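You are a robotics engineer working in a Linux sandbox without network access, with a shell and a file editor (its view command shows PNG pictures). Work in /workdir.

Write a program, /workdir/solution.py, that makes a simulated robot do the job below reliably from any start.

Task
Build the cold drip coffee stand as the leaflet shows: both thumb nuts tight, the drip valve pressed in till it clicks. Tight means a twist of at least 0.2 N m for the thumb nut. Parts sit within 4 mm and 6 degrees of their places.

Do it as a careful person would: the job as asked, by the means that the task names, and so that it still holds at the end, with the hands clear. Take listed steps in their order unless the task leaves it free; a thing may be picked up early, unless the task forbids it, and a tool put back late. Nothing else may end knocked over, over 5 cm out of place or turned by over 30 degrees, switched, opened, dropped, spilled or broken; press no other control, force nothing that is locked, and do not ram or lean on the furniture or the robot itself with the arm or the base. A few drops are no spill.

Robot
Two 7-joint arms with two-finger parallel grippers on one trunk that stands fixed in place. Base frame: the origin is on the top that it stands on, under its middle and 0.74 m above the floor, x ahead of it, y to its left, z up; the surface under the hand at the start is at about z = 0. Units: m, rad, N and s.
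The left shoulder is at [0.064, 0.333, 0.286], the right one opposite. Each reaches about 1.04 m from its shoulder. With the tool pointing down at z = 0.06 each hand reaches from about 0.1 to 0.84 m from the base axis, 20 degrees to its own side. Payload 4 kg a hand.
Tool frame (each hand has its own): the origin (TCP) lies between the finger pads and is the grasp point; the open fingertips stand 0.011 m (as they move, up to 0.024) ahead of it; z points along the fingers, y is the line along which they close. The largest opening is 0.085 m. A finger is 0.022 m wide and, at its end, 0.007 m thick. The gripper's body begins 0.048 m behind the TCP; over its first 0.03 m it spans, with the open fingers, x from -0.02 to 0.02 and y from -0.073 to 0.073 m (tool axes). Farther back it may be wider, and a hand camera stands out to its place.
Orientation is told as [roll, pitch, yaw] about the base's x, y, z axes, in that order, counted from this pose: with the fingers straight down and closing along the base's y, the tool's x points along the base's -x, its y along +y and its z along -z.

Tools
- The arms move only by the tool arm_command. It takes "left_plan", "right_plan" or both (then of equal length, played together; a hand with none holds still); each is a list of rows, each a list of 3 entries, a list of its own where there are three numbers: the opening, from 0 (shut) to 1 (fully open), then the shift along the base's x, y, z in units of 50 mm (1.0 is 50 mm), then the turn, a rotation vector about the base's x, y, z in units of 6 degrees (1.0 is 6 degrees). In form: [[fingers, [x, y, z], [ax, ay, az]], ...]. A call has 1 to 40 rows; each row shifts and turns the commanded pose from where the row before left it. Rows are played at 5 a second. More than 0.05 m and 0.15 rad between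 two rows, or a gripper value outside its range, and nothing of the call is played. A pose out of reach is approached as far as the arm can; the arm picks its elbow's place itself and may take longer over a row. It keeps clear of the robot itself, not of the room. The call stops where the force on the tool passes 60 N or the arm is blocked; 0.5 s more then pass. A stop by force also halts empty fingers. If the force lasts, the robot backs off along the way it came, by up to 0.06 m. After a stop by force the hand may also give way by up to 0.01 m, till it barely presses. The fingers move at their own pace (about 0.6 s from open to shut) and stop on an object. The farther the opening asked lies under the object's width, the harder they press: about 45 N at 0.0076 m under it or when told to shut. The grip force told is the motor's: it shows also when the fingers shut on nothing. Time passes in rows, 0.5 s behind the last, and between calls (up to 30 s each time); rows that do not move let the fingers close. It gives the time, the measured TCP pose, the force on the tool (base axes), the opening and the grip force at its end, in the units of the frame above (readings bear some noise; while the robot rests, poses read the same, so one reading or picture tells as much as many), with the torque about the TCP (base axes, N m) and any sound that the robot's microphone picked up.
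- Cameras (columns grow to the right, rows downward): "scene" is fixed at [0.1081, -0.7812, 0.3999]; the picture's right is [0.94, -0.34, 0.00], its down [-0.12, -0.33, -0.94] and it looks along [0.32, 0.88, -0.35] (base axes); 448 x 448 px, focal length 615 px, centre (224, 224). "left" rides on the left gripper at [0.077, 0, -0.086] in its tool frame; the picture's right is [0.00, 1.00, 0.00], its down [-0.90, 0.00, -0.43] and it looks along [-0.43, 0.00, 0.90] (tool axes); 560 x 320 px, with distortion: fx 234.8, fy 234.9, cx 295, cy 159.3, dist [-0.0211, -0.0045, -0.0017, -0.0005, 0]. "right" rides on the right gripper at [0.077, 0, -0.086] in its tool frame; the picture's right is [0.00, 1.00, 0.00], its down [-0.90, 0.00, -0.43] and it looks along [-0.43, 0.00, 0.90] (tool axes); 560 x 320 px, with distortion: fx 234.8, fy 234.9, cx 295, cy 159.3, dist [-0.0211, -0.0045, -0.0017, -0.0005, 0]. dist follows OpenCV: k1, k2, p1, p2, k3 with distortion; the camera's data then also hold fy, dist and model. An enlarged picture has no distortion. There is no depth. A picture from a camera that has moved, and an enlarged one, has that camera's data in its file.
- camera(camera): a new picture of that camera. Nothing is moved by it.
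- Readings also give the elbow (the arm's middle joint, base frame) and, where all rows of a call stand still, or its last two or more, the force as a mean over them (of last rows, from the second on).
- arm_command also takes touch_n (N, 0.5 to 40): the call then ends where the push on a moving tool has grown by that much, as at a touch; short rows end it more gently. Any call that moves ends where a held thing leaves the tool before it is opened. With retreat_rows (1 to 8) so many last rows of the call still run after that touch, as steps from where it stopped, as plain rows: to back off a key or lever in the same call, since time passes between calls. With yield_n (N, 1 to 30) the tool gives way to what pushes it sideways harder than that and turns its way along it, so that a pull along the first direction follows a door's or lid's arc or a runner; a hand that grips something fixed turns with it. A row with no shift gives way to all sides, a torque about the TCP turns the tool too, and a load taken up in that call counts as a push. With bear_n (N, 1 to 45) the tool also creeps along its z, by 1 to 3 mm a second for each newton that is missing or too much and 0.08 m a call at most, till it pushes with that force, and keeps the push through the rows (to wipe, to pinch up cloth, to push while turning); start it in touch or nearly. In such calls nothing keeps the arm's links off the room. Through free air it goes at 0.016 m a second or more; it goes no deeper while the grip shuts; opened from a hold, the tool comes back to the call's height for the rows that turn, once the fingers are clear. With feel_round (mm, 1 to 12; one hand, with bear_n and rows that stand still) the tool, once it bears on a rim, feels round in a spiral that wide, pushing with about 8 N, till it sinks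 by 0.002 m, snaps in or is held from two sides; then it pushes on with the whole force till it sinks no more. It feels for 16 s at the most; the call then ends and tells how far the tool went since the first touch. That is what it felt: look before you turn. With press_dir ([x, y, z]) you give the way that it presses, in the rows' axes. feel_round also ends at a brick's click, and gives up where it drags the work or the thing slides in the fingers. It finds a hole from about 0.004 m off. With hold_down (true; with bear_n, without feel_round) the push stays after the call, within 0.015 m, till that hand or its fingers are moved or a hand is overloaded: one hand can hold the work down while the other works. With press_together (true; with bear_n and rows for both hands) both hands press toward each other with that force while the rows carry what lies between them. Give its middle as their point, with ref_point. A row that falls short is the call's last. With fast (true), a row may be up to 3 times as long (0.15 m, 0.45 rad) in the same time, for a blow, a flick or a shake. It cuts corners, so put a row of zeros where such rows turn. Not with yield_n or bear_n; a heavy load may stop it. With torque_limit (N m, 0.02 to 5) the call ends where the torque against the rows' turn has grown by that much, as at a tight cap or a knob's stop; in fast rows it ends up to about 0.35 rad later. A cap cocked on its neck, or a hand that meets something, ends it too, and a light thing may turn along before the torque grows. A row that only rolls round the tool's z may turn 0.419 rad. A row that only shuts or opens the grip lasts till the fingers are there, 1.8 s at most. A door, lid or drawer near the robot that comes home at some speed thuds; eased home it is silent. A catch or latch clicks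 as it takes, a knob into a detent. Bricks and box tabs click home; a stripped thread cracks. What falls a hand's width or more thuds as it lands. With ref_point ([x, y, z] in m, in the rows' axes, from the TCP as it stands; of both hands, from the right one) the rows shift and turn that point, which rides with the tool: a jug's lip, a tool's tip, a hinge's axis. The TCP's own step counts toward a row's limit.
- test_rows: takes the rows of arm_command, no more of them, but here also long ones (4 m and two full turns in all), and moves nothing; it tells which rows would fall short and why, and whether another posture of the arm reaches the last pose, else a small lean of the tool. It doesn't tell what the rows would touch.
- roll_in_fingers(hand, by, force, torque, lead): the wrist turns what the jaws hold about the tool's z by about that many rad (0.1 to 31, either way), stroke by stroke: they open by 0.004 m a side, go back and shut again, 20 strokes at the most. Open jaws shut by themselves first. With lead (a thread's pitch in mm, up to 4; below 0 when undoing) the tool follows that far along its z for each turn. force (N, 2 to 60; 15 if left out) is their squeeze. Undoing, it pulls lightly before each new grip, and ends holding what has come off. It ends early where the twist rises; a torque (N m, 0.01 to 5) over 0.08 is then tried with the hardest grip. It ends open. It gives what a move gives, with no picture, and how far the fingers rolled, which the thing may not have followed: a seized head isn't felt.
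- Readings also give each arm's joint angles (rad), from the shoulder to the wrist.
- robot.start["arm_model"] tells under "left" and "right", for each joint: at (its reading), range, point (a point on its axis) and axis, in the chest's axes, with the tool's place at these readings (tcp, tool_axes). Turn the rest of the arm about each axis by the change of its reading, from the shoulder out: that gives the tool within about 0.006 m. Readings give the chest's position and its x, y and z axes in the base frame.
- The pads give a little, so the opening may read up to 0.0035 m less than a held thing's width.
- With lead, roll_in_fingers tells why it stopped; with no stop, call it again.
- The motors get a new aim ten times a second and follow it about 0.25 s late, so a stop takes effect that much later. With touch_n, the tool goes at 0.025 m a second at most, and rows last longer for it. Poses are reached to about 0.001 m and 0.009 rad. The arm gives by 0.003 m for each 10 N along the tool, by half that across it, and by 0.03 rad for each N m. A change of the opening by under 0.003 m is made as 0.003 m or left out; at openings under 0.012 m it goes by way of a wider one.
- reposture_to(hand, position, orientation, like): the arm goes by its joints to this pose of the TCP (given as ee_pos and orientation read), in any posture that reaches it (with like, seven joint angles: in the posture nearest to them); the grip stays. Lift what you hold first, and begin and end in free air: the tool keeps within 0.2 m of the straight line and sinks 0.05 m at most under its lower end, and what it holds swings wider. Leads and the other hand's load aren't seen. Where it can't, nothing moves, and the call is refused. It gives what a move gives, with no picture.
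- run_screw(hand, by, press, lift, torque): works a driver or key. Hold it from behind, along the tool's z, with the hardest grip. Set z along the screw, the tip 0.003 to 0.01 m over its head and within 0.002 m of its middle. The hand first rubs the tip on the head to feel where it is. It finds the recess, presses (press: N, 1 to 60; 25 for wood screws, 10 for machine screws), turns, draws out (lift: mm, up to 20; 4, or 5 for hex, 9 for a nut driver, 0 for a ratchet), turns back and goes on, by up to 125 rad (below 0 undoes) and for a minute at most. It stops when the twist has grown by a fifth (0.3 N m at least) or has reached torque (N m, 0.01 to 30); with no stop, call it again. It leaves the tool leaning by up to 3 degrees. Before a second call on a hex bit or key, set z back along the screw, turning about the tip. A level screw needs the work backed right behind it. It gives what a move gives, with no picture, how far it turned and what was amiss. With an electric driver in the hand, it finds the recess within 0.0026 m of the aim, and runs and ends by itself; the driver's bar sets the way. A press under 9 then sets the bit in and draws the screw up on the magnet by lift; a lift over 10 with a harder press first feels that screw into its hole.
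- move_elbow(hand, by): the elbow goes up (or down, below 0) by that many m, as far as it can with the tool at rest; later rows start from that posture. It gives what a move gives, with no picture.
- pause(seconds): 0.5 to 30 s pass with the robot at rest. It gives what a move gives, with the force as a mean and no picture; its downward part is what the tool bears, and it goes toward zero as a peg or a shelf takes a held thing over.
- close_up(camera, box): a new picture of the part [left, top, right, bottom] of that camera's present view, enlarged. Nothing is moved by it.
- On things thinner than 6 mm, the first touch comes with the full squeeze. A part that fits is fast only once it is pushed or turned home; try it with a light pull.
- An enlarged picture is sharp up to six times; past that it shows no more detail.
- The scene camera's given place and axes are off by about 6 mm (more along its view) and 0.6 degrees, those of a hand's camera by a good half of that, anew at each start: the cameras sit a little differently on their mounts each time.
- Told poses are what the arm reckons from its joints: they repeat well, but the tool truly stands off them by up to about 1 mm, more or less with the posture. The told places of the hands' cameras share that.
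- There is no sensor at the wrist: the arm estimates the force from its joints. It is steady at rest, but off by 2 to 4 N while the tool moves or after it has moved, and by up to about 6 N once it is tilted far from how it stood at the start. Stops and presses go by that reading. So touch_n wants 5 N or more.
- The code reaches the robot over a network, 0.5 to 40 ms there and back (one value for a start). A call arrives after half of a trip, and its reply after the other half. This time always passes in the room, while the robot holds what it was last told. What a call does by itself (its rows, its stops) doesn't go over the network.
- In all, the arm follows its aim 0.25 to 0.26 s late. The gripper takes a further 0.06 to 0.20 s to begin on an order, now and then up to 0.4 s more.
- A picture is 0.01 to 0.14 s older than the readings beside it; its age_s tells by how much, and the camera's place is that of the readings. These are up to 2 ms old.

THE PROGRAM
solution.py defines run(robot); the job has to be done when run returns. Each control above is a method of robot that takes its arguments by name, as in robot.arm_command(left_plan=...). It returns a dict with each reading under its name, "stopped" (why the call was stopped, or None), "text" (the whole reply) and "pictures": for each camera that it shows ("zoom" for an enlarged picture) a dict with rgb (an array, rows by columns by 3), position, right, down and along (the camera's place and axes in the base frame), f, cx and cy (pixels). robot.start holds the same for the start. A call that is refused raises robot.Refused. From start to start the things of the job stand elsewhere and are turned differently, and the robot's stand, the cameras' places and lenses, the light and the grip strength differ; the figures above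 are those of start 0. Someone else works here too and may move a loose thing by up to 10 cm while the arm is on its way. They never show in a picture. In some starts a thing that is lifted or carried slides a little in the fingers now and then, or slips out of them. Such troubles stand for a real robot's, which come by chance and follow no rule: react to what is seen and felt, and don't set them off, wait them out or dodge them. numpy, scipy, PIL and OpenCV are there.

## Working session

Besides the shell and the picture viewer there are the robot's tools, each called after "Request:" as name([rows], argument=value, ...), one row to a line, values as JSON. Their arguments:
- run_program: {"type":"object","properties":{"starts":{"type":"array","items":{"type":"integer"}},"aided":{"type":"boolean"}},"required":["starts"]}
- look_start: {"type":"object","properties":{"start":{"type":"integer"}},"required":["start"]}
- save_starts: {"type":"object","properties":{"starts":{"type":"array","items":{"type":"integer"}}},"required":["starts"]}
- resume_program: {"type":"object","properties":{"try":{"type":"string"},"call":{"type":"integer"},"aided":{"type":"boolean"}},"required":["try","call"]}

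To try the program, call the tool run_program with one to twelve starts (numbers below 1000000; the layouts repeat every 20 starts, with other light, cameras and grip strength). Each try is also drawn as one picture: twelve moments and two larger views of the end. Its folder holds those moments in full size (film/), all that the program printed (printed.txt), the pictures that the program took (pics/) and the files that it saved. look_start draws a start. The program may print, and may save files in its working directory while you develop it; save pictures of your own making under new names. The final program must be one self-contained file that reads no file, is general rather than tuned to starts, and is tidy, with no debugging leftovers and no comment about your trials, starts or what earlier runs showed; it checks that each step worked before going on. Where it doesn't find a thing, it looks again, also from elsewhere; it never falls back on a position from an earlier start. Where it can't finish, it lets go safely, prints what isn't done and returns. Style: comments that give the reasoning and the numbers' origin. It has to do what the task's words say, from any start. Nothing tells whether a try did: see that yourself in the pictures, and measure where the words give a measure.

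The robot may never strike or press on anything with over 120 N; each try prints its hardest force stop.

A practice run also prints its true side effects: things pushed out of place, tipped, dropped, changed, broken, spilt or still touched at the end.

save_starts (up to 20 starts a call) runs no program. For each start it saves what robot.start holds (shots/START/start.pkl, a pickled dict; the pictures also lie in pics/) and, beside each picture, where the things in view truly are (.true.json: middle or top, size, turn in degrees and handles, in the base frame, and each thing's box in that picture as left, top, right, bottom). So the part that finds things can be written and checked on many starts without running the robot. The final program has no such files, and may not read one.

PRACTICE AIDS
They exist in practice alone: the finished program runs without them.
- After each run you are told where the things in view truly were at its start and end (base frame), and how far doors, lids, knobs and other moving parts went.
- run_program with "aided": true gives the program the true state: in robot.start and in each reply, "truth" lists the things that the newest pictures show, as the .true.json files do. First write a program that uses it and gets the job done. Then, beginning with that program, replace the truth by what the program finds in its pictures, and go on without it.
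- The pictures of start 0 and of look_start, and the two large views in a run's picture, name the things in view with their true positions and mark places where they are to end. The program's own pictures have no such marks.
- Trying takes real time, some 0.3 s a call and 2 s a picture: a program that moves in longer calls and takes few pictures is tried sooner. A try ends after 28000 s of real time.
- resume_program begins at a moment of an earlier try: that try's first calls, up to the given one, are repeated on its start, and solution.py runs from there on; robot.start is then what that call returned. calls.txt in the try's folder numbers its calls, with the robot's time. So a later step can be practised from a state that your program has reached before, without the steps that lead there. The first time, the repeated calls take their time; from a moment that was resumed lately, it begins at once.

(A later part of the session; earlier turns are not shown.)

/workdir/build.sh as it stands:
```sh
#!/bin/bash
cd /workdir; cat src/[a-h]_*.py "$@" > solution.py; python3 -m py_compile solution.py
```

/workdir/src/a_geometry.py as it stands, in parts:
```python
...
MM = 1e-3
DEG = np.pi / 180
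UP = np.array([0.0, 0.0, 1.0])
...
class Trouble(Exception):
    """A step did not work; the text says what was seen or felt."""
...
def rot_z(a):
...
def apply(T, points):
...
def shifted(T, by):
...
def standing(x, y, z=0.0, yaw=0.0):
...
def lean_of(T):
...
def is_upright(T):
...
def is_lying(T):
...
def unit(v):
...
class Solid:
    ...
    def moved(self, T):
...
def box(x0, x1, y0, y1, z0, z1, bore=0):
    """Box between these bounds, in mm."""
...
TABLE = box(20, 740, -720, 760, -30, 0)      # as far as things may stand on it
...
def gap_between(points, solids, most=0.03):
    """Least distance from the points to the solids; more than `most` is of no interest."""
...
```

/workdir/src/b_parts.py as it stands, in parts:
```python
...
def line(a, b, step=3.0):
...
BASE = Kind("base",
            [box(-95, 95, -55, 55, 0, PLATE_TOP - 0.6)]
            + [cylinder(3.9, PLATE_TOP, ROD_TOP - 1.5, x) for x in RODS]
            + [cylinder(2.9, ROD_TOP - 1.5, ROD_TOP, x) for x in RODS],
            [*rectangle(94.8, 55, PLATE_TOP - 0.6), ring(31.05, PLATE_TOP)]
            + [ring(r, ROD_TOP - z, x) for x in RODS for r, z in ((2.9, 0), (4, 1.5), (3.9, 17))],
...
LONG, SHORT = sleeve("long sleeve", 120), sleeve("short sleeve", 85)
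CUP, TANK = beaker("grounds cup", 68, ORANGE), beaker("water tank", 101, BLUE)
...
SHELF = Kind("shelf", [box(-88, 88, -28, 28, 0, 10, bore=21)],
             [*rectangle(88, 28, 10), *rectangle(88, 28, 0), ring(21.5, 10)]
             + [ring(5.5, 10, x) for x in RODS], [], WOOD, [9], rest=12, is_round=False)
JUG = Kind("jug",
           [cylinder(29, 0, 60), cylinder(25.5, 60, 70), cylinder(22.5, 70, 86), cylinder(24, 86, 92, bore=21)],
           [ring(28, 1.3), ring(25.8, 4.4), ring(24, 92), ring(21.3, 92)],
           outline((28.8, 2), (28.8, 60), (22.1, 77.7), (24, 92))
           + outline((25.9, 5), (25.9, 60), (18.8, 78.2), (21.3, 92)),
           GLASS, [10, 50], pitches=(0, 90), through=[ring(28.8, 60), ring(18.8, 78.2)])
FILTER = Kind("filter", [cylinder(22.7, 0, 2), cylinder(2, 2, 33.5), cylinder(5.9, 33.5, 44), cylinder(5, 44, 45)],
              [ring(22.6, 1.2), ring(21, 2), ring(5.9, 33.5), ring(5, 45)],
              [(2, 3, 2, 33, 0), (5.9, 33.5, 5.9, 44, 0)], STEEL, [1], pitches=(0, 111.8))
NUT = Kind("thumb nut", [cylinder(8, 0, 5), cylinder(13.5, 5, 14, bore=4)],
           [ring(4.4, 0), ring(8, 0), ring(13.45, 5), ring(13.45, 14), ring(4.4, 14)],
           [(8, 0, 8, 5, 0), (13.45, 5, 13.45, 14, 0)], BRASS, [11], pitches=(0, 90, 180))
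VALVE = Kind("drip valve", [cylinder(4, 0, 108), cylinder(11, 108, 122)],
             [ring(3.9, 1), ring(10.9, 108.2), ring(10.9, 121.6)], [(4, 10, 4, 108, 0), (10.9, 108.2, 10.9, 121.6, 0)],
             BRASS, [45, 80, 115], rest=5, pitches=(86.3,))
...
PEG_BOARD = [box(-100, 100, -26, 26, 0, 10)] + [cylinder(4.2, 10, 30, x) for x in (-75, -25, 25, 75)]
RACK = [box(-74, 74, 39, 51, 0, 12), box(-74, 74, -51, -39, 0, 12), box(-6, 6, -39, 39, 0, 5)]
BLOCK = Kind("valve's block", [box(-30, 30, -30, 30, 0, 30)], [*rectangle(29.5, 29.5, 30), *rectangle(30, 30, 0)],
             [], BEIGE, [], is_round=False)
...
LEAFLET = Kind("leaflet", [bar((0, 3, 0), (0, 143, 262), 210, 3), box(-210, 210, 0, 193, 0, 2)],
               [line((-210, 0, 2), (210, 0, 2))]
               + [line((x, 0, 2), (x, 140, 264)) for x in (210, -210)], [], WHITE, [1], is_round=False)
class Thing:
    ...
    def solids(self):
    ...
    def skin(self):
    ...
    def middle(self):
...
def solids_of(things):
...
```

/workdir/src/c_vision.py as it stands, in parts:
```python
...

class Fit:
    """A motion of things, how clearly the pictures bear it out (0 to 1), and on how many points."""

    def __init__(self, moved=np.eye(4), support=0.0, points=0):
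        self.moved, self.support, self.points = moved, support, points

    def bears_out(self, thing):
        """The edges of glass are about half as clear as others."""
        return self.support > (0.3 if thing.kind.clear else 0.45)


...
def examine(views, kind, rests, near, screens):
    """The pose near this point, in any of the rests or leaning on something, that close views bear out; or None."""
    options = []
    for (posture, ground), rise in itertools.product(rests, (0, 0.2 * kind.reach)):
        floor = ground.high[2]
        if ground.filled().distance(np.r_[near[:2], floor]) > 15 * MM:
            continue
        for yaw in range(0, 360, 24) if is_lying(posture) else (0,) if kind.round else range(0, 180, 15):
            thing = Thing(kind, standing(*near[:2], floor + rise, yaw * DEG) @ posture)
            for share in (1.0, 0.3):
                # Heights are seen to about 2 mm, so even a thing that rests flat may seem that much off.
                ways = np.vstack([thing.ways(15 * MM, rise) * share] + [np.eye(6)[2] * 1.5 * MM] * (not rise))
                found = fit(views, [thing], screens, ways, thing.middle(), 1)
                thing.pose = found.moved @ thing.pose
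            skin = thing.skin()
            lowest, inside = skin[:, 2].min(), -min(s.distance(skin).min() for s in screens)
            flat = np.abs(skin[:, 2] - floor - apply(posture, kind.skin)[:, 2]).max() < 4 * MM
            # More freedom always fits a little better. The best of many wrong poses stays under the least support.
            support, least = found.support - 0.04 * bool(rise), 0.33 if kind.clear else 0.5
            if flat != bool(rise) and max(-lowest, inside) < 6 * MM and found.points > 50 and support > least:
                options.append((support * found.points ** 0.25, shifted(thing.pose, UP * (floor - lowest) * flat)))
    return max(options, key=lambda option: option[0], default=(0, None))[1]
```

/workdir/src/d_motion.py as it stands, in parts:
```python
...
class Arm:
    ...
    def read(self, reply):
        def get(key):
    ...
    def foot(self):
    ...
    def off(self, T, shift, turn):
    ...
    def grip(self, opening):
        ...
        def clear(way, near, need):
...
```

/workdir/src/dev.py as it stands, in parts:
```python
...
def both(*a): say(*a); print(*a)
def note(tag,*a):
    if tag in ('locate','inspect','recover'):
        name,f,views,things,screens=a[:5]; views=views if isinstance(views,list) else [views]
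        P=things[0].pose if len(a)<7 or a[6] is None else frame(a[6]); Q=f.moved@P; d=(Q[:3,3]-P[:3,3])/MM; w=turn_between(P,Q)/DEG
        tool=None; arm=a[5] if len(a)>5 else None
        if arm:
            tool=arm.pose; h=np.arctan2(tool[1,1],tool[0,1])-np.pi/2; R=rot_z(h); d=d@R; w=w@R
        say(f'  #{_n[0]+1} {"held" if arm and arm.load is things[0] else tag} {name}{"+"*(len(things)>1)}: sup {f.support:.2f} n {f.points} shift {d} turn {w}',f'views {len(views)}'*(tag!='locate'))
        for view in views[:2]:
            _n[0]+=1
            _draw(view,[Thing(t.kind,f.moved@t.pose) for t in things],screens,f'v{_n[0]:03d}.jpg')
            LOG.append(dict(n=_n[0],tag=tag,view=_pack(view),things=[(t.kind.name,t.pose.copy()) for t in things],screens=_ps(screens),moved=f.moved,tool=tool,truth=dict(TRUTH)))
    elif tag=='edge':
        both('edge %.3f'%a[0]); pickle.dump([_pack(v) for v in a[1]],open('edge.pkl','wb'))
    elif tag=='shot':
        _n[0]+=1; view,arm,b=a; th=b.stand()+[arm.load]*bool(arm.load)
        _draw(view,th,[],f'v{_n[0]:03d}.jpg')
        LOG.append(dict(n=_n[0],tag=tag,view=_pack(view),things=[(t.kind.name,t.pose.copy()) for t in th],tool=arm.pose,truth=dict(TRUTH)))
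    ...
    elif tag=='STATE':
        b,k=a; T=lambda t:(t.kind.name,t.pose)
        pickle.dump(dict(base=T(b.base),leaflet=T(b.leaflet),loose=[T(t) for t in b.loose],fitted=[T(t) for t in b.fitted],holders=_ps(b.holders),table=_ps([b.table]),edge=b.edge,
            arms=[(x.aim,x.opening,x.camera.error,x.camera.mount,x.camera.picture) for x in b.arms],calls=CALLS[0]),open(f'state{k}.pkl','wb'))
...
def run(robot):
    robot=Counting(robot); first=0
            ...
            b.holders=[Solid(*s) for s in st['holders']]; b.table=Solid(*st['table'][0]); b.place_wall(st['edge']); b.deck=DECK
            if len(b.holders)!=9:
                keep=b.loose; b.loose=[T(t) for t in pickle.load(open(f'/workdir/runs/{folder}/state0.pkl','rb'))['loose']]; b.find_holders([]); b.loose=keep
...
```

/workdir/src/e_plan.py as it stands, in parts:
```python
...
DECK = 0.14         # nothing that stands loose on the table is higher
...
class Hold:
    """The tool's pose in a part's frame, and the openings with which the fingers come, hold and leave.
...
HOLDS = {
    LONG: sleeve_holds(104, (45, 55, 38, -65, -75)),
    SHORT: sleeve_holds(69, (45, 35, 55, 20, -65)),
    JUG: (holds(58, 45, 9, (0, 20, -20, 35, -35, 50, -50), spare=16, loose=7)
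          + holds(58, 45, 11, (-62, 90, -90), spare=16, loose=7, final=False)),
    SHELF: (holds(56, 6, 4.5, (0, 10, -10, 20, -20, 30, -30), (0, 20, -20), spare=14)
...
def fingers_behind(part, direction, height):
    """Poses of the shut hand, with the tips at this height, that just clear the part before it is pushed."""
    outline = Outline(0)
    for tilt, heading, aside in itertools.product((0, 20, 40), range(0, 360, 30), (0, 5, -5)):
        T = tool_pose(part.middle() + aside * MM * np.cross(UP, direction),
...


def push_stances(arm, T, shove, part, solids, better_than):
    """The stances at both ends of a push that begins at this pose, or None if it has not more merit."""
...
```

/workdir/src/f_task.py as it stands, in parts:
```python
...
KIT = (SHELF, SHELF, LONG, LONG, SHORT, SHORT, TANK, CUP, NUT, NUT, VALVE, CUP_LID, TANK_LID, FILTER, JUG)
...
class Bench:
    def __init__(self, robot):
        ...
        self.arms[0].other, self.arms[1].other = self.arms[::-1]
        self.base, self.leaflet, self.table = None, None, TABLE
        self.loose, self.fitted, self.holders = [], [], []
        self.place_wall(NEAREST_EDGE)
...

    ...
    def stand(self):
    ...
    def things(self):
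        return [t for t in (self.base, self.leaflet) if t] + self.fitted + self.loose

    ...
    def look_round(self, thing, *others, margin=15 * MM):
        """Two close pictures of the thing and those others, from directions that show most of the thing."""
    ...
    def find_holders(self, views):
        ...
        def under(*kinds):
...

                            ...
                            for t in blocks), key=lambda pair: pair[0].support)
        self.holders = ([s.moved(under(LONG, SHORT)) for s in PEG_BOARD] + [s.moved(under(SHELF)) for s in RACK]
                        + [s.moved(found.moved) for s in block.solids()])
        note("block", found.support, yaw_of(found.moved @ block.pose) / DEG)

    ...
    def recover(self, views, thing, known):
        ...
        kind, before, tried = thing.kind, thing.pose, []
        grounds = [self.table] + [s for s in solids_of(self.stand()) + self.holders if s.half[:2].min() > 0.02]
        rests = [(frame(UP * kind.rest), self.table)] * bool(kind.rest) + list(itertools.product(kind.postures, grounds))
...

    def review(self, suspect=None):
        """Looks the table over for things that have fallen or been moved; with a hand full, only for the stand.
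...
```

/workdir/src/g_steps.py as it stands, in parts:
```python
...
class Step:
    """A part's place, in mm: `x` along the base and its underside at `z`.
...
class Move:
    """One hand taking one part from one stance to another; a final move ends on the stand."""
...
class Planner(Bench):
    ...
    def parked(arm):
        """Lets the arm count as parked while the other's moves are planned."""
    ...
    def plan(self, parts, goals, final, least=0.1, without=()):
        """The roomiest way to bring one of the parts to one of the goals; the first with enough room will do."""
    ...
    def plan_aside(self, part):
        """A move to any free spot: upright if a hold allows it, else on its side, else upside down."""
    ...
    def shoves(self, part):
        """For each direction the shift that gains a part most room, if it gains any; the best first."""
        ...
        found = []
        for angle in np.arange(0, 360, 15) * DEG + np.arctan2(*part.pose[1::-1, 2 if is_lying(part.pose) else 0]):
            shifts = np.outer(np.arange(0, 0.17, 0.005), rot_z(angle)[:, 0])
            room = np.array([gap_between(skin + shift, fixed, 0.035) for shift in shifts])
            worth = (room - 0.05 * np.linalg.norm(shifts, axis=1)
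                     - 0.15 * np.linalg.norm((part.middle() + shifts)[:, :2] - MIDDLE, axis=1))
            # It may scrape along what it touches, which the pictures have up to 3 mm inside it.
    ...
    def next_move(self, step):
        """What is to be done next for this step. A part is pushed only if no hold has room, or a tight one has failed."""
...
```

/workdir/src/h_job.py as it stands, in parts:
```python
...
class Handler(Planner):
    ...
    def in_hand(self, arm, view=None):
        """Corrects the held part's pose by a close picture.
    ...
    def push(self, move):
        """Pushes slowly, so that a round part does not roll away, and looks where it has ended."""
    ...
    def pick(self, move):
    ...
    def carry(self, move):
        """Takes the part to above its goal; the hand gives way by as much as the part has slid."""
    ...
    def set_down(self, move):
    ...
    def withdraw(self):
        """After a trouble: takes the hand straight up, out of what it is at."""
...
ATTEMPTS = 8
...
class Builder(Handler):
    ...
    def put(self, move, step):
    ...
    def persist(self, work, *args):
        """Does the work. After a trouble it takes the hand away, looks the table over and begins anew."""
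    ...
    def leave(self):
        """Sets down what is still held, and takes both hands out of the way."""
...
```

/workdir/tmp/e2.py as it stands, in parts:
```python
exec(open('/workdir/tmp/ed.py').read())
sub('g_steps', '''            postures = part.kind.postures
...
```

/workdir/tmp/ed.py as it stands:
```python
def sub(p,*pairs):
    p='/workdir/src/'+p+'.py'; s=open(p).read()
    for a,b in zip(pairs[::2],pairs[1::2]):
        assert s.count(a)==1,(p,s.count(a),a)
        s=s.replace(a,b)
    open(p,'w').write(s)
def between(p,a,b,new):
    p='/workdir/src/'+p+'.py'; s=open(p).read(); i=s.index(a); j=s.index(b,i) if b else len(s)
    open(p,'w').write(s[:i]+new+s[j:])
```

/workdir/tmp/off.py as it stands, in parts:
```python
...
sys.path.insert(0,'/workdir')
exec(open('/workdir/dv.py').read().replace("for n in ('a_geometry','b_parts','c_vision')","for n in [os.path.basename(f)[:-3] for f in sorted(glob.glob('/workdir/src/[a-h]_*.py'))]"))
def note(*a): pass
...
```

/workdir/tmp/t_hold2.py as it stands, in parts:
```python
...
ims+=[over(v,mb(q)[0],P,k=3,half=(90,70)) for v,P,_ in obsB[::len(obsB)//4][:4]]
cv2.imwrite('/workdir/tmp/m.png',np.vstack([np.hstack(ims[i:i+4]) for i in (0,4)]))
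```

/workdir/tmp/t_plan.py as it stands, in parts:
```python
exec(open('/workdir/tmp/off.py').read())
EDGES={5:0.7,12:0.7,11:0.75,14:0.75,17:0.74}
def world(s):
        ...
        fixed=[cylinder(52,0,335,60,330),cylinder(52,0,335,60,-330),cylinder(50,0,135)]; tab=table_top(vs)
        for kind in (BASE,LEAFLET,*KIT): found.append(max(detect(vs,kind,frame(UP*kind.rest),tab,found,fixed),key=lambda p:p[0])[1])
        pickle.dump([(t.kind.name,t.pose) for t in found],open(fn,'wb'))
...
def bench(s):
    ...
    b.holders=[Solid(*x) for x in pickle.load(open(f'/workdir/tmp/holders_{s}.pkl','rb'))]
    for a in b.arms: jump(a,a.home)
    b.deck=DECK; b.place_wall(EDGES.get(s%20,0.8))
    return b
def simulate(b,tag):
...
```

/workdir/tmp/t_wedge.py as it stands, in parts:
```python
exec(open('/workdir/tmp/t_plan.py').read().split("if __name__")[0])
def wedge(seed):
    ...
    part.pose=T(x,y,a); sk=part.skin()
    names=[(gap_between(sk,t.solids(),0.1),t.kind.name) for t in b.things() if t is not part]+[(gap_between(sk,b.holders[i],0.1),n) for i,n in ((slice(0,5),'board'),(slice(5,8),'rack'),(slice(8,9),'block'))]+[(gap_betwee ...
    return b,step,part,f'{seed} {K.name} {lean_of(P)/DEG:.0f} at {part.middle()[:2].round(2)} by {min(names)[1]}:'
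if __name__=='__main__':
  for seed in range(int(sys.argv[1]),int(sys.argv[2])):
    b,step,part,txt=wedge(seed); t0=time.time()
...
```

```bash
cd /workdir; cat > tmp/t_stats.py <<'E'
import re,glob,collections,sys,ast
D=collections.defaultdict(list)
for f in sum((glob.glob(f'/workdir/runs/{r}*/notes.txt') for r in sys.argv[1:]),[]):
    s=f.split('/')[-2][1:].replace('_start','/')
    for l in open(f):
        m=re.match(r'\s+#(\d+) (\w+) ([a-z +]+): sup ([\d.]+) n (\d+)',l)
        if m: D[m[2],m[3]].append((float(m[4]),f'{s}#{m[1]}n{m[5]}'))
        m=re.match(r'\s+there ([a-z ]+) ([\d.]+) (\d+)',l)
        if m: D['there',m[1]].append((float(m[2]),s))
        m=re.match(r'\s+detect ([a-z ]+) \[\((?:np.float64\()?([\d.]+)',l)
        if m: D['detect',m[1]].append((float(m[2]),s))
for k in sorted(D):
    v=sorted(D[k]); print(*k,len(v),'med',v[len(v)//2][0],' '.join(f'{a}({b})' for a,b in v[:4]))
E
python3 tmp/t_stats.py 033 034 035
```

```text
detect base 24 med 0.6 0.5(33/70) 0.51(34/92) 0.54(33/78) 0.55(33/75)
detect cup lid 24 med 0.71 0.54(33/85) 0.55(34/125) 0.62(33/69) 0.64(34/92)
detect drip valve 24 med 0.49 0.38(34/125) 0.42(34/105) 0.42(34/82) 0.43(34/83)
detect filter 24 med 0.6 0.5(34/88) 0.54(34/82) 0.56(33/71) 0.58(33/73)
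detect grounds cup 24 med 0.52 0.46(33/71) 0.48(33/79) 0.49(33/72) 0.5(33/70)
detect jug 24 med 0.46 0.37(33/70) 0.37(33/79) 0.38(33/73) 0.41(34/81)
detect leaflet 24 med 0.53 0.38(34/96) 0.39(33/76) 0.39(34/125) 0.4(34/87)
detect long sleeve 48 med 0.66 0.55(34/87) 0.55(34/92) 0.57(34/87) 0.58(33/71)
detect shelf 48 med 0.67 0.58(33/79) 0.6(33/79) 0.61(33/97) 0.62(33/78)
detect short sleeve 48 med 0.68 0.57(34/92) 0.58(34/87) 0.59(34/87) 0.6(34/92)
detect tank lid 24 med 0.69 0.51(34/105) 0.58(33/85) 0.59(33/78) 0.61(34/125)
detect thumb nut 48 med 0.73 0.57(34/82) 0.58(34/87) 0.59(34/88) 0.62(34/96)
detect water tank 24 med 0.49 0.4(34/92) 0.41(33/79) 0.42(33/72) 0.45(33/75)
held cup lid 73 med 0.82 0.72(33/76#84n96) 0.74(34/84#81n100) 0.75(33/76#81n96) 0.76(34/96#84n96)
held drip valve 72 med 0.78 0.48(33/78#194n86) 0.52(33/78#195n86) 0.53(33/73#200n87) 0.53(33/97#215n85)
held filter 72 med 0.73 0.62(33/72#67n96) 0.63(34/125#72n98) 0.63(34/82#71n97) 0.64(33/70#67n96)
held grounds cup 72 med 0.75 0.64(34/82#58n151) 0.67(33/71#71n140) 0.67(34/82#55n161) 0.68(33/73#58n140)
held jug 75 med 0.53 0.38(34/87#32n193) 0.38(34/88#32n195) 0.43(33/85#36n386) 0.43(34/84#32n205)
held long sleeve 144 med 0.93 0.77(34/82#3n101) 0.78(33/97#4n86) 0.82(33/74#7n84) 0.83(33/97#7n85)
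held shelf 167 med 0.79 0.65(33/69#41n146) 0.68(34/80#41n148) 0.68(34/87#41n148) 0.7(33/79#132n203)
held short sleeve 161 med 0.93 0.69(33/76#93n54) 0.79(33/74#93n62) 0.8(34/87#102n74) 0.81(35/92#12n47)
held tank lid 70 med 0.71 0.62(34/105#198n90) 0.63(34/125#186n90) 0.63(35/92#92n102) 0.64(33/72#181n100)
held thumb nut 180 med 0.84 0.77(33/78#132n49) 0.78(34/84#154n52) 0.78(34/87#168n49) 0.79(33/79#142n49)
held water tank 73 med 0.72 0.61(33/79#212n165) 0.65(33/75#182n177) 0.67(33/79#221n197) 0.68(33/75#179n177)
inspect cup lid 25 med 0.77 0.37(34/87#83n194) 0.68(33/73#89n213) 0.7(33/79#98n206) 0.73(34/81#97n206)
inspect drip valve 23 med 0.8 0.76(33/73#208n116) 0.76(34/125#208n116) 0.78(33/72#203n116) 0.78(34/81#211n114)
inspect filter 24 med 0.74 0.62(34/92#76n199) 0.64(33/85#97n169) 0.65(33/97#76n202) 0.66(34/81#76n204)
inspect grounds cup 24 med 0.64 0.52(34/92#63n324) 0.54(33/73#63n324) 0.56(33/72#63n320) 0.58(33/69#63n324)
inspect jug 24 med 0.53 0.47(33/97#37n486) 0.48(34/96#37n486) 0.49(33/72#37n486) 0.49(34/92#37n482)
inspect long sleeve 48 med 0.74 0.59(34/96#25n220) 0.61(34/92#25n225) 0.63(33/97#25n206) 0.63(34/105#25n225)
inspect shelf 47 med 0.77 0.7(34/86#128n491) 0.71(33/85#71n478) 0.71(34/87#50n483) 0.72(34/80#50n499)
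inspect short sleeve 51 med 0.8 0.23(35/92#6n135) 0.24(34/92#113n169) 0.38(33/85#130n176) 0.66(34/87#124n171)
inspect stand 24 med 0.74 0.65(33/79#10n694) 0.68(33/73#10n744) 0.69(33/72#10n730) 0.69(33/78#10n724)
inspect stand+ 338 med 0.72 0.63(34/87#109n1201) 0.64(33/79#53n761) 0.64(34/81#61n1123) 0.64(34/87#135n1006)
inspect tank lid 24 med 0.8 0.23(35/92#95n188) 0.73(34/96#191n188) 0.73(35/92#110n184) 0.74(33/75#200n188)
inspect thumb nut 48 med 0.84 0.29(33/79#154n164) 0.3(33/79#145n164) 0.69(35/92#52n167) 0.73(33/73#141n168)
inspect water tank 24 med 0.64 0.09(33/79#215n368) 0.59(34/88#182n364) 0.59(34/96#178n368) 0.61(33/75#187n368)
locate base 437 med 0.77 0.0(33/69#128n0) 0.0(33/70#124n0) 0.0(33/74#124n0) 0.0(33/75#128n0)
locate base+ 330 med 0.75 0.55(33/79#254n807) 0.61(34/81#69n386) 0.62(34/86#153n239) 0.62(34/92#56n379)
locate cup lid 58 med 0.84 0.02(34/81#79n131) 0.08(34/92#79n130) 0.77(33/78#79n147) 0.77(34/80#79n131)
locate drip valve 93 med 0.72 0.49(33/73#197n113) 0.49(33/78#192n113) 0.5(35/92#112n119) 0.51(33/97#213n113)
locate filter 50 med 0.71 0.03(33/69#66n124) 0.63(34/92#65n166) 0.64(33/97#65n169) 0.66(33/75#69n165)
locate grounds cup 150 med 0.78 0.0(33/79#58n0) 0.03(33/75#53n190) 0.04(33/71#62n189) 0.65(34/105#70n207)
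locate jug 56 med 0.51 0.04(34/83#28n277) 0.4(34/81#28n280) 0.41(33/97#28n218) 0.41(34/82#28n275)
locate long sleeve 96 med 0.91 0.75(33/97#1n102) 0.77(34/82#1n125) 0.77(34/87#1n132) 0.8(33/73#14n116)
locate shelf 194 med 0.75 0.49(33/73#59n36) 0.57(33/79#127n224) 0.58(34/84#59n41) 0.59(33/79#68n40)
locate short sleeve 106 med 0.9 0.65(33/97#92n98) 0.69(33/97#105n98) 0.73(33/71#109n89) 0.75(35/92#11n115)
locate tank lid 94 med 0.79 0.64(34/86#182n121) 0.67(34/83#209n84) 0.67(34/96#200n82) 0.68(34/84#181n121)
locate thumb nut 360 med 0.85 0.12(33/70#149n82) 0.73(34/105#147n82) 0.74(34/87#139n82) 0.74(34/96#131n83)
locate water tank 97 med 0.76 0.01(33/76#167n211) 0.65(34/87#181n206) 0.66(33/79#219n242) 0.66(34/86#169n204)
recover cup lid 5 med 0.76 0.67(34/92#80n281) 0.76(34/81#80n278) 0.76(34/81#84n280) 0.77(34/87#85n286)
recover filter 1 med 0.75 0.75(33/69#67n303)
recover grounds cup 3 med 0.62 0.6(33/71#63n426) 0.62(33/75#54n426) 0.65(33/79#59n427)
recover jug 3 med 0.56 0.48(33/71#29n738) 0.56(34/83#29n744) 0.58(33/85#29n744)
recover short sleeve 3 med 0.69 0.67(35/92#8n232) 0.69(34/92#115n210) 0.82(33/85#132n200)
recover tank lid 1 med 0.8 0.8(35/92#97n263)
recover thumb nut 3 med 0.77 0.67(33/79#147n228) 0.77(33/79#156n214) 0.8(33/70#150n168)
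recover water tank 2 med 0.63 0.61(33/76#168n468) 0.63(33/79#217n504)
there cup lid 8 med 0.78 0.02(34/87) 0.64(33/85) 0.68(33/69) 0.76(33/71)
there drip valve 27 med 0.64 0.57(34/92) 0.58(34/92) 0.58(34/92) 0.58(34/92)
there filter 6 med 0.65 0.6(33/71) 0.6(33/71) 0.65(33/79) 0.65(34/83)
there grounds cup 3 med 0.75 0.65(33/71) 0.75(34/83) 0.77(33/85)
there shelf 24 med 0.75 0.67(33/79) 0.72(34/87) 0.73(34/92) 0.74(33/85)
there short sleeve 33 med 0.85 0.02(33/85) 0.06(35/92) 0.09(34/92) 0.63(34/92)
there tank lid 27 med 0.78 0.04(35/92) 0.72(33/79) 0.74(33/69) 0.74(35/92)
there thumb nut 46 med 0.76 0.04(33/79) 0.04(33/79) 0.65(33/79) 0.71(34/92)
there water tank 25 med 0.57 0.02(33/79) 0.54(33/79) 0.54(35/92) 0.55(33/79)
```

```bash
cd /workdir; cat > tmp/e3.py <<'E'
exec(open('/workdir/tmp/ed.py').read())
sub('b_parts','[box(-30, 30, -30, 30, 0, 30)]','[box(-30, 30, -30, 30, 0, 30, bore=5)]')
sub('c_vision','''class Fit:
''','''def least_support(kind):
    """What a thing that is there gains in any light. Glass, and a brass stem over the table, have fainter edges."""
    return {JUG: 0.3, VALVE: 0.37}.get(kind, 0.45)


class Fit:
''','''        """The edges of glass are about half as clear as others."""
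        return self.support > (0.3 if thing.kind.clear else 0.45)
''','''        return self.support > least_support(thing.kind)
''','''found.support - 0.04 * bool(rise), 0.33 if kind.clear else 0.5''','''found.support - 0.04 * bool(rise), 1.1 * least_support(kind)''')
sub('f_task','''        self.base, self.leaflet, self.table = None, None, TABLE
''','''        self.base, self.leaflet, self.block, self.table = None, None, None, TABLE
''','(self.base, self.leaflet) if t]','(self.base, self.leaflet, self.block) if t]',
'''        self.holders = ([s.moved(under(LONG, SHORT)) for s in PEG_BOARD] + [s.moved(under(SHELF)) for s in RACK]
                        + [s.moved(found.moved) for s in block.solids()])
''','''        self.block = Thing(BLOCK, found.moved @ block.pose)
        self.holders = [s.moved(under(LONG, SHORT)) for s in PEG_BOARD] + [s.moved(under(SHELF)) for s in RACK]
''','''[s for s in solids_of(self.stand()) + self.holders if s.half[:2].min() > 0.02]''','''[s for s in self.solids(self.leaflet, *self.loose) if s.half[:2].min() > 0.02]''')
sub('dev',"if len(b.holders)!=9:","if 'block' in st: b.block=Thing(BLOCK,st['block'])\n            else:","edge=b.edge,","edge=b.edge,block=b.block.pose,","(BASE,LEAFLET,*KIT)","(BASE,LEAFLET,BLOCK,*KIT)")
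p='/workdir/tmp/t_plan.py'; s=open(p).read()
s=s.replace("'rb'))]\n    for a in b.arms: jump","'rb'))]; b.block=Thing(BLOCK,shifted(b.holders.pop().pose,-UP*0.015))\n    for a in b.arms: jump"); open(p,'w').write(s)
p='/workdir/tmp/off.py'; s=open(p).read()
s=s.replace("b.deck=DECK\n","b.deck=DECK; b.block=Thing(BLOCK,st['block']) if 'block' in st else None\n"); open(p,'w').write(s)
E
python3 tmp/e3.py; cat > tmp/t_w2.py <<'E'
exec(open('/workdir/tmp/t_wedge.py').read().split("if __name__=='__main__':\n  for")[0])
ims=[]
for seed in map(int,sys.argv[1:]):
    b,step,part,txt=wedge(seed); c=part.middle()[:2]; im=np.full((400,400,3),255,np.uint8)
    px=lambda p:np.round(np.c_[200-(p[:,1]-c[1])*1000,200-(p[:,0]-c[0])*1000]).astype(np.int32)
    for s in sorted(b.solids(part)+b.room[1:4]+[a.foot() for a in b.arms],key=lambda s:s.high[2]):
        if s.low[2]<0.2: g=int(np.clip(220-s.high[2]*800,60,220)); cv2.fillConvexPoly(im,cv2.convexHull(px(s.skin()[s.skin()[:,2]<0.3])),(g,g,g))
    for s in part.solids(): cv2.fillConvexPoly(im,cv2.convexHull(px(s.skin())),(0,0,255))
    for sh in b.shoves(part): cv2.line(im,(200,200),tuple(px(np.array([c+sh[:2]]))[0].tolist()),(0,160,0))
    cv2.putText(im,txt[:40],(2,12),0,0.45,(255,0,0)); ims.append(im)
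cv2.imwrite('/workdir/tmp/m.png',np.vstack([np.hstack(ims[:3]),np.hstack(ims[3:])]))
E
python3 tmp/t_w2.py 67 73 99 88 122 134
```

```text
(no output)
```

View /workdir/tmp/m.png

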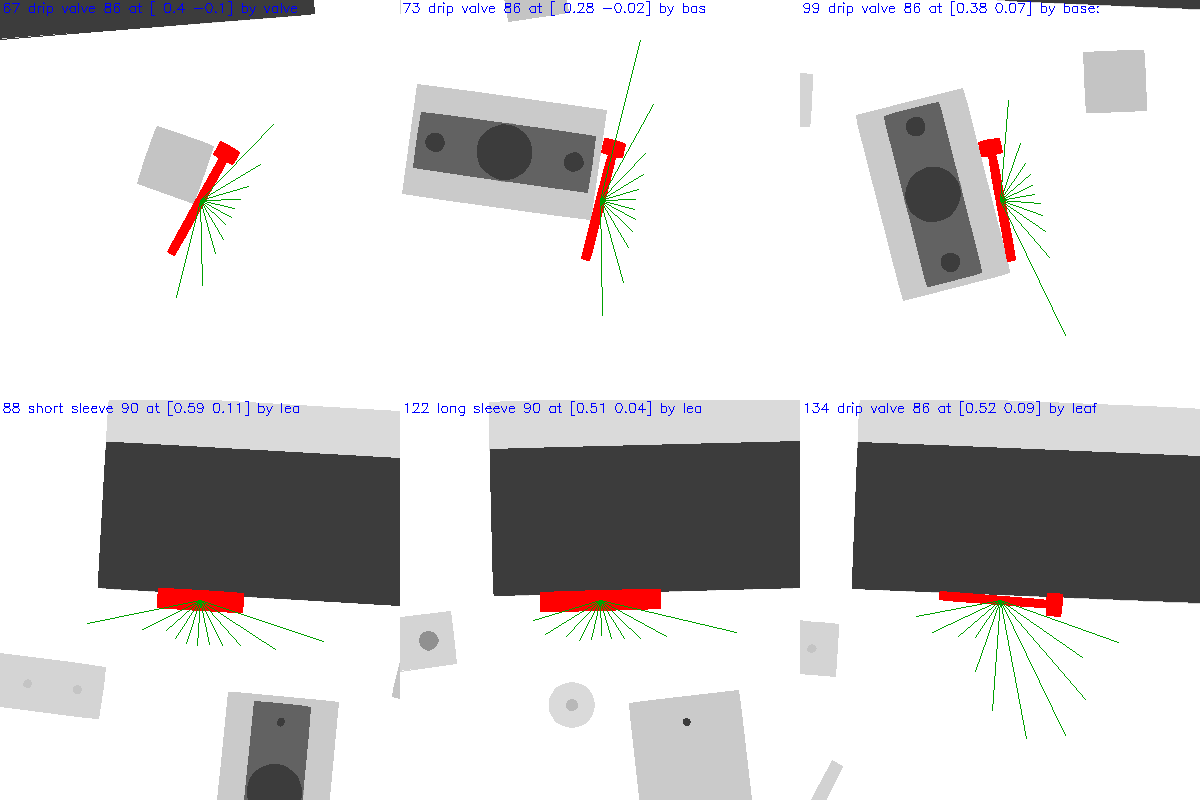

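```bash
cd /workdir; cat > tmp/e4.py <<'E'
exec(open('/workdir/tmp/ed.py').read())
sub('g_steps','''        for angle in np.arange(0, 360, 15) * DEG + np.arctan2(*part.pose[1::-1, 2 if is_lying(part.pose) else 0]):
            shifts = np.outer(np.arange(0, 0.17, 0.005), rot_z(angle)[:, 0])
''','''        for angle in np.arange(0, 360, 5) * DEG:
            shifts = np.outer(np.arange(0, 0.3, 0.005), rot_z(angle)[:, 0])     # far enough to pass the leaflet
''','(room - 0.05 * np','(room - 0.03 * np','- 0.15 * np.linalg.norm((part','- 0.08 * np.linalg.norm((part')
p='/workdir/tmp/t_wedge.py'; s=open(p).read(); s=s.replace(",(slice(8,9),'block')",""); s=s.replace("for seed in range(int(sys.argv[1]),int(sys.argv[2])):","for seed in eval(sys.argv[1]):"); open(p,'w').write(s)
E
python3 tmp/e4.py; (python3 tmp/t_wedge.py 67,73,99,88,122,134,1,13,19,29,43,52,54,59 > tmp/w1.txt 2>&1 &); python3 tmp/t_wedge.py 61,63,72,78,85,86,93,96,101,110,115,117,136,138 > tmp/w2.txt 2>&1; sleep 20; cat tmp/w1.txt tmp/w2.txt
```

```text
67 drip valve 86 at [ 0.4 -0.1] by valve's block: !!NONE 19s
73 drip valve 86 at [ 0.28 -0.02] by base: PUSH120(0.22) r86(1.00,1.00) r65(0.90,1.00) 17s
99 drip valve 86 at [0.38 0.07] by base: PUSH170(0.37) r86(1.00,1.00) r50(1.00,1.00) 12s
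88 short sleeve 90 at [0.59 0.11] by leaflet: PUSH180(0.49) l72(0.69,1.00) 17s
122 long sleeve 90 at [0.51 0.04] by leaflet: !!NONE 33s
134 drip valve 86 at [0.52 0.09] by leaflet: !!NONE 28s
1 short sleeve 90 at [ 0.55 -0.17] by valve's block: PUSH60(0.35) r60(1.00,1.00) 6s
61 short sleeve 90 at [ 0.58 -0.23] by leaflet: PUSH105(0.70) r60(1.00,1.00) 12s
63 short sleeve 90 at [ 0.12 -0.33] by robot/room: PUSH185(0.35) l90(1.00,1.00) r60(1.00,1.00) 8s
72 drip valve 86 at [ 0.67 -0.58] by robot/room: PUSH295(0.47) r50(0.97,1.00) 3s
78 tank lid 90 at [0.56 0.11] by leaflet: PUSH130(0.36) r42(1.00,1.00) 4s
85 tank lid 90 at [ 0.37 -0.21] by valve's block: PUSH70(1.00) r90(0.92,1.00) l42(1.00,0.84) 12s
86 drip valve 86 at [0.31 0.3 ] by rack: PUSH275(1.00) r65(1.00,1.00) 7s
93 drip valve 86 at [0.47 0.01] by valve's block: PUSH25(0.40) r86(1.00,1.00) r65(0.90,1.00) 8s
96 long sleeve 90 at [ 0.44 -0.02] by base: PUSH105(0.36) r60(1.00,1.00) 8s
101 filter 112 at [ 0.34 -0.03] by base: PUSH40(0.43) r-70(0.51,0.81) 5s
110 thumb nut 90 at [0.32 0.03] by base: PUSH125(0.66) r90(1.00,1.00) r-40(0.78,1.00) 13s
115 thumb nut 90 at [0.36 0.12] by base: PUSH70(0.46) l90(1.00,1.00) l40(1.00,1.00) 4s
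117 jug 90 at [ 0.39 -0.09] by valve's block: PUSH120(1.00) l-62(1.00,1.00) 7s
136 drip valve 86 at [ 0.13 -0.31] by robot/room: PUSH170(0.31) l86(1.00,1.00) r-50(1.00,1.00) 12s
138 thumb nut 90 at [ 0.11 -0.29] by robot/room: PUSH140(0.38) l90(1.00,1.00) l40(0.86,1.00) 10s
```

```bash
cd /workdir; sed -i 's/range(0, 360, 30), (0, 5, -5)):/range(0, 360, 30), (0, 4.5, -4.5, 9, -9)):/' src/e_plan.py; (python3 tmp/t_wedge.py 67,73 > tmp/w1.txt 2>&1 &); python3 tmp/t_wedge.py 122,134 > tmp/w2.txt 2>&1; sleep 5; cat tmp/w1.txt tmp/w2.txt
```

```text
67 drip valve 86 at [ 0.4 -0.1] by valve's block: PUSH105(0.32) r65(1.00,1.00) 5s
73 drip valve 86 at [ 0.28 -0.02] by base: PUSH185(0.40) r86(1.00,1.00) r65(0.90,1.00) 28s
19 thumb nut 90 at [0.44 0.22] by base: PUSH140(0.45) r30(0.90,1.00) 6s
29 short sleeve 90 at [ 0.12 -0.32] by robot/room: PUSH65(0.37) r-45(1.00,1.00) 17s
43 short sleeve 90 at [ 0.43 -0.17] by valve's block: PUSH110(0.51) r-72(0.54,1.00) 7s
52 drip valve 86 at [ 0.21 -0.01] by base: PUSH105(0.41) r50(0.77,1.00) 9s
54 filter 112 at [0.32 0.16] by rack: PUSH145(1.00) l-70(1.00,1.00) 3s
59 drip valve 86 at [0.2  0.31] by rack: PUSH110(1.00) r86(1.00,1.00) r50(1.00,1.00) 9s
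122 long sleeve 90 at [0.51 0.04] by leaflet: PUSH75(0.26) short sleeve:l45(1.00,1.00) l60(0.17,1.00) 70s
134 drip valve 86 at [0.52 0.09] by leaflet: PUSH260(0.45) r50(1.00,1.00) 27s
```

```bash
cd /workdir; cat > src/dev_wedge.py <<'E'

def _truth(part):
    names={'shelf':'stand shelf','jug':'coffee jug','filter':'steel filter'}
    t=[x for x in TRUTH.get('last') or [] if x['name']==names.get(part.kind.name,part.kind.name)]
    return sorted([((np.array(x['centre'])/MM).round().tolist(),x['tilt']) for x in t],key=lambda x:np.linalg.norm(part.middle()/MM-x[0]))[:1]
def _wedges(b,robot):
    rng=np.random.default_rng(int(abs(robot.start['left_ee_pos'][0]*1e4+robot.start['right_ee_pos'][1]*1e7+robot.start['pictures']['left']['rgb'].sum())))
    kinds=[LONG,SHORT,VALVE,TANK,CUP,JUG,FILTER,NUT]; p=np.array([3,3,3,1,1,1,1,.5])
    for n,k in enumerate(rng.choice(len(kinds),NDROPS,replace=False,p=p/p.sum())):
        K=kinds[k]; part=[t for t in b.loose if t.kind is K][0]; note('STATE',b,100+n); P=K.postures[0 if K is VALVE else 1]
        b.snags.clear(); b.pushes.clear()
        def lay():
            walls=[('board',b.holders[0]),('rack',b.holders[5]),('block',b.block.solids()[0]),('base',b.base.solids()[0]),('leaflet',b.leaflet.solids()[1])]
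            for _ in range(60):
                name,w=walls[rng.integers(5)]; side=rng.integers(4) if name in('block','base') else rng.choice([1,3])
                R=w.pose[:3,:3]@rot_z(side*np.pi/2); hx,hy=w.half[[side%2,1-side%2]]; r=np.abs(apply(P,K.skin)[:,1]).max()
                c=w.pose[:3,3]+R[:,0]*(hx+r+0.028)+R[:,1]*rng.uniform(-.5,.5)*hy
                goal=standing(*c[:2],0,np.arctan2(R[1,1],R[0,1])+np.pi*rng.integers(2))@P
                if not(0.15<c[0]<0.62) or gap_between(apply(goal,K.skin),b.solids(part)+b.room)<0.02: continue
                move=b.plan([part],[goal],False,0.3)
                if not move: continue
                keep=part.pose; part.pose=goal; shove=-R[:,0]*0.031; pm=None
                for T in fingers_behind(part,unit(shove),3*MM):
                    for arm in b.arms:
                        with b.parked(arm.other): st=not pm and push_stances(arm,T,shove,part,b.solids(part),0.4)
                        if st: pm=Move(arm,Hold(np.eye(4),0,0,0,False),part,shifted(goal,shove),*st,False)
                    if pm: break
                part.pose=keep
                if pm:
                    both('LAY',K.name,'by',name); b.pick(move); b.set_down(move)
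                    try: b.push(pm)
                    except Trouble as e: both('  (',e,')'); b.withdraw(); b.review(part)
                    b.pushes.clear(); return
            raise Trouble('no wedge')
        def back():
            for _ in range(6):
                both(' ',part.middle().__mul__(1e3).round().tolist(),round(lean_of(part.pose)/DEG),'true',_truth(part),'gap',round(gap_between(part.skin(),b.solids(part))/MM))
                if is_upright(part.pose): return
                others=[t for t in b.loose if t.kind is K and t is not part]
                for t in others: t.kind=_twin(K)
                try: move=b.next_move(Step(K,0,290,BASE,300,4))
                finally:
                    for t in others: t.kind=K
                if not move.hold.width: both('  PUSH',((move.put.pose-move.pick.pose)[:3,3]/MM).round(),round(move.merit,2)); b.push(move); continue
                both("  take", move.part.kind.name, move.arm.name, np.round(np.arctan2(move.hold.grip[0, 2], -move.hold.grip[2, 2]) / DEG), round(move.pick.merit,2))
                b.pick(move)
                if move.final: b.carry(move); b.in_hand(move.arm); both('  held',(part.middle()/MM).round(1).tolist(),_truth(part)); b.set_down(b.plan_aside(part)); return
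                b.set_down(move); b.look_round(part)
        try: lay(); b.persist(back)
        except Trouble as e:
            both('FAILED',part.kind.name,e); b.leave(); b.loose.remove(part)
def _twin(K):
    import copy
    T=copy.copy(K); HOLDS[T]=HOLDS[K]; return T
PROBE=_wedges; NDROPS=3; ATTEMPTS=3
E
echo None > tmp/resume.txt; ./build.sh src/dev.py src/dev_wedge.py
```

```text
(no output)
```

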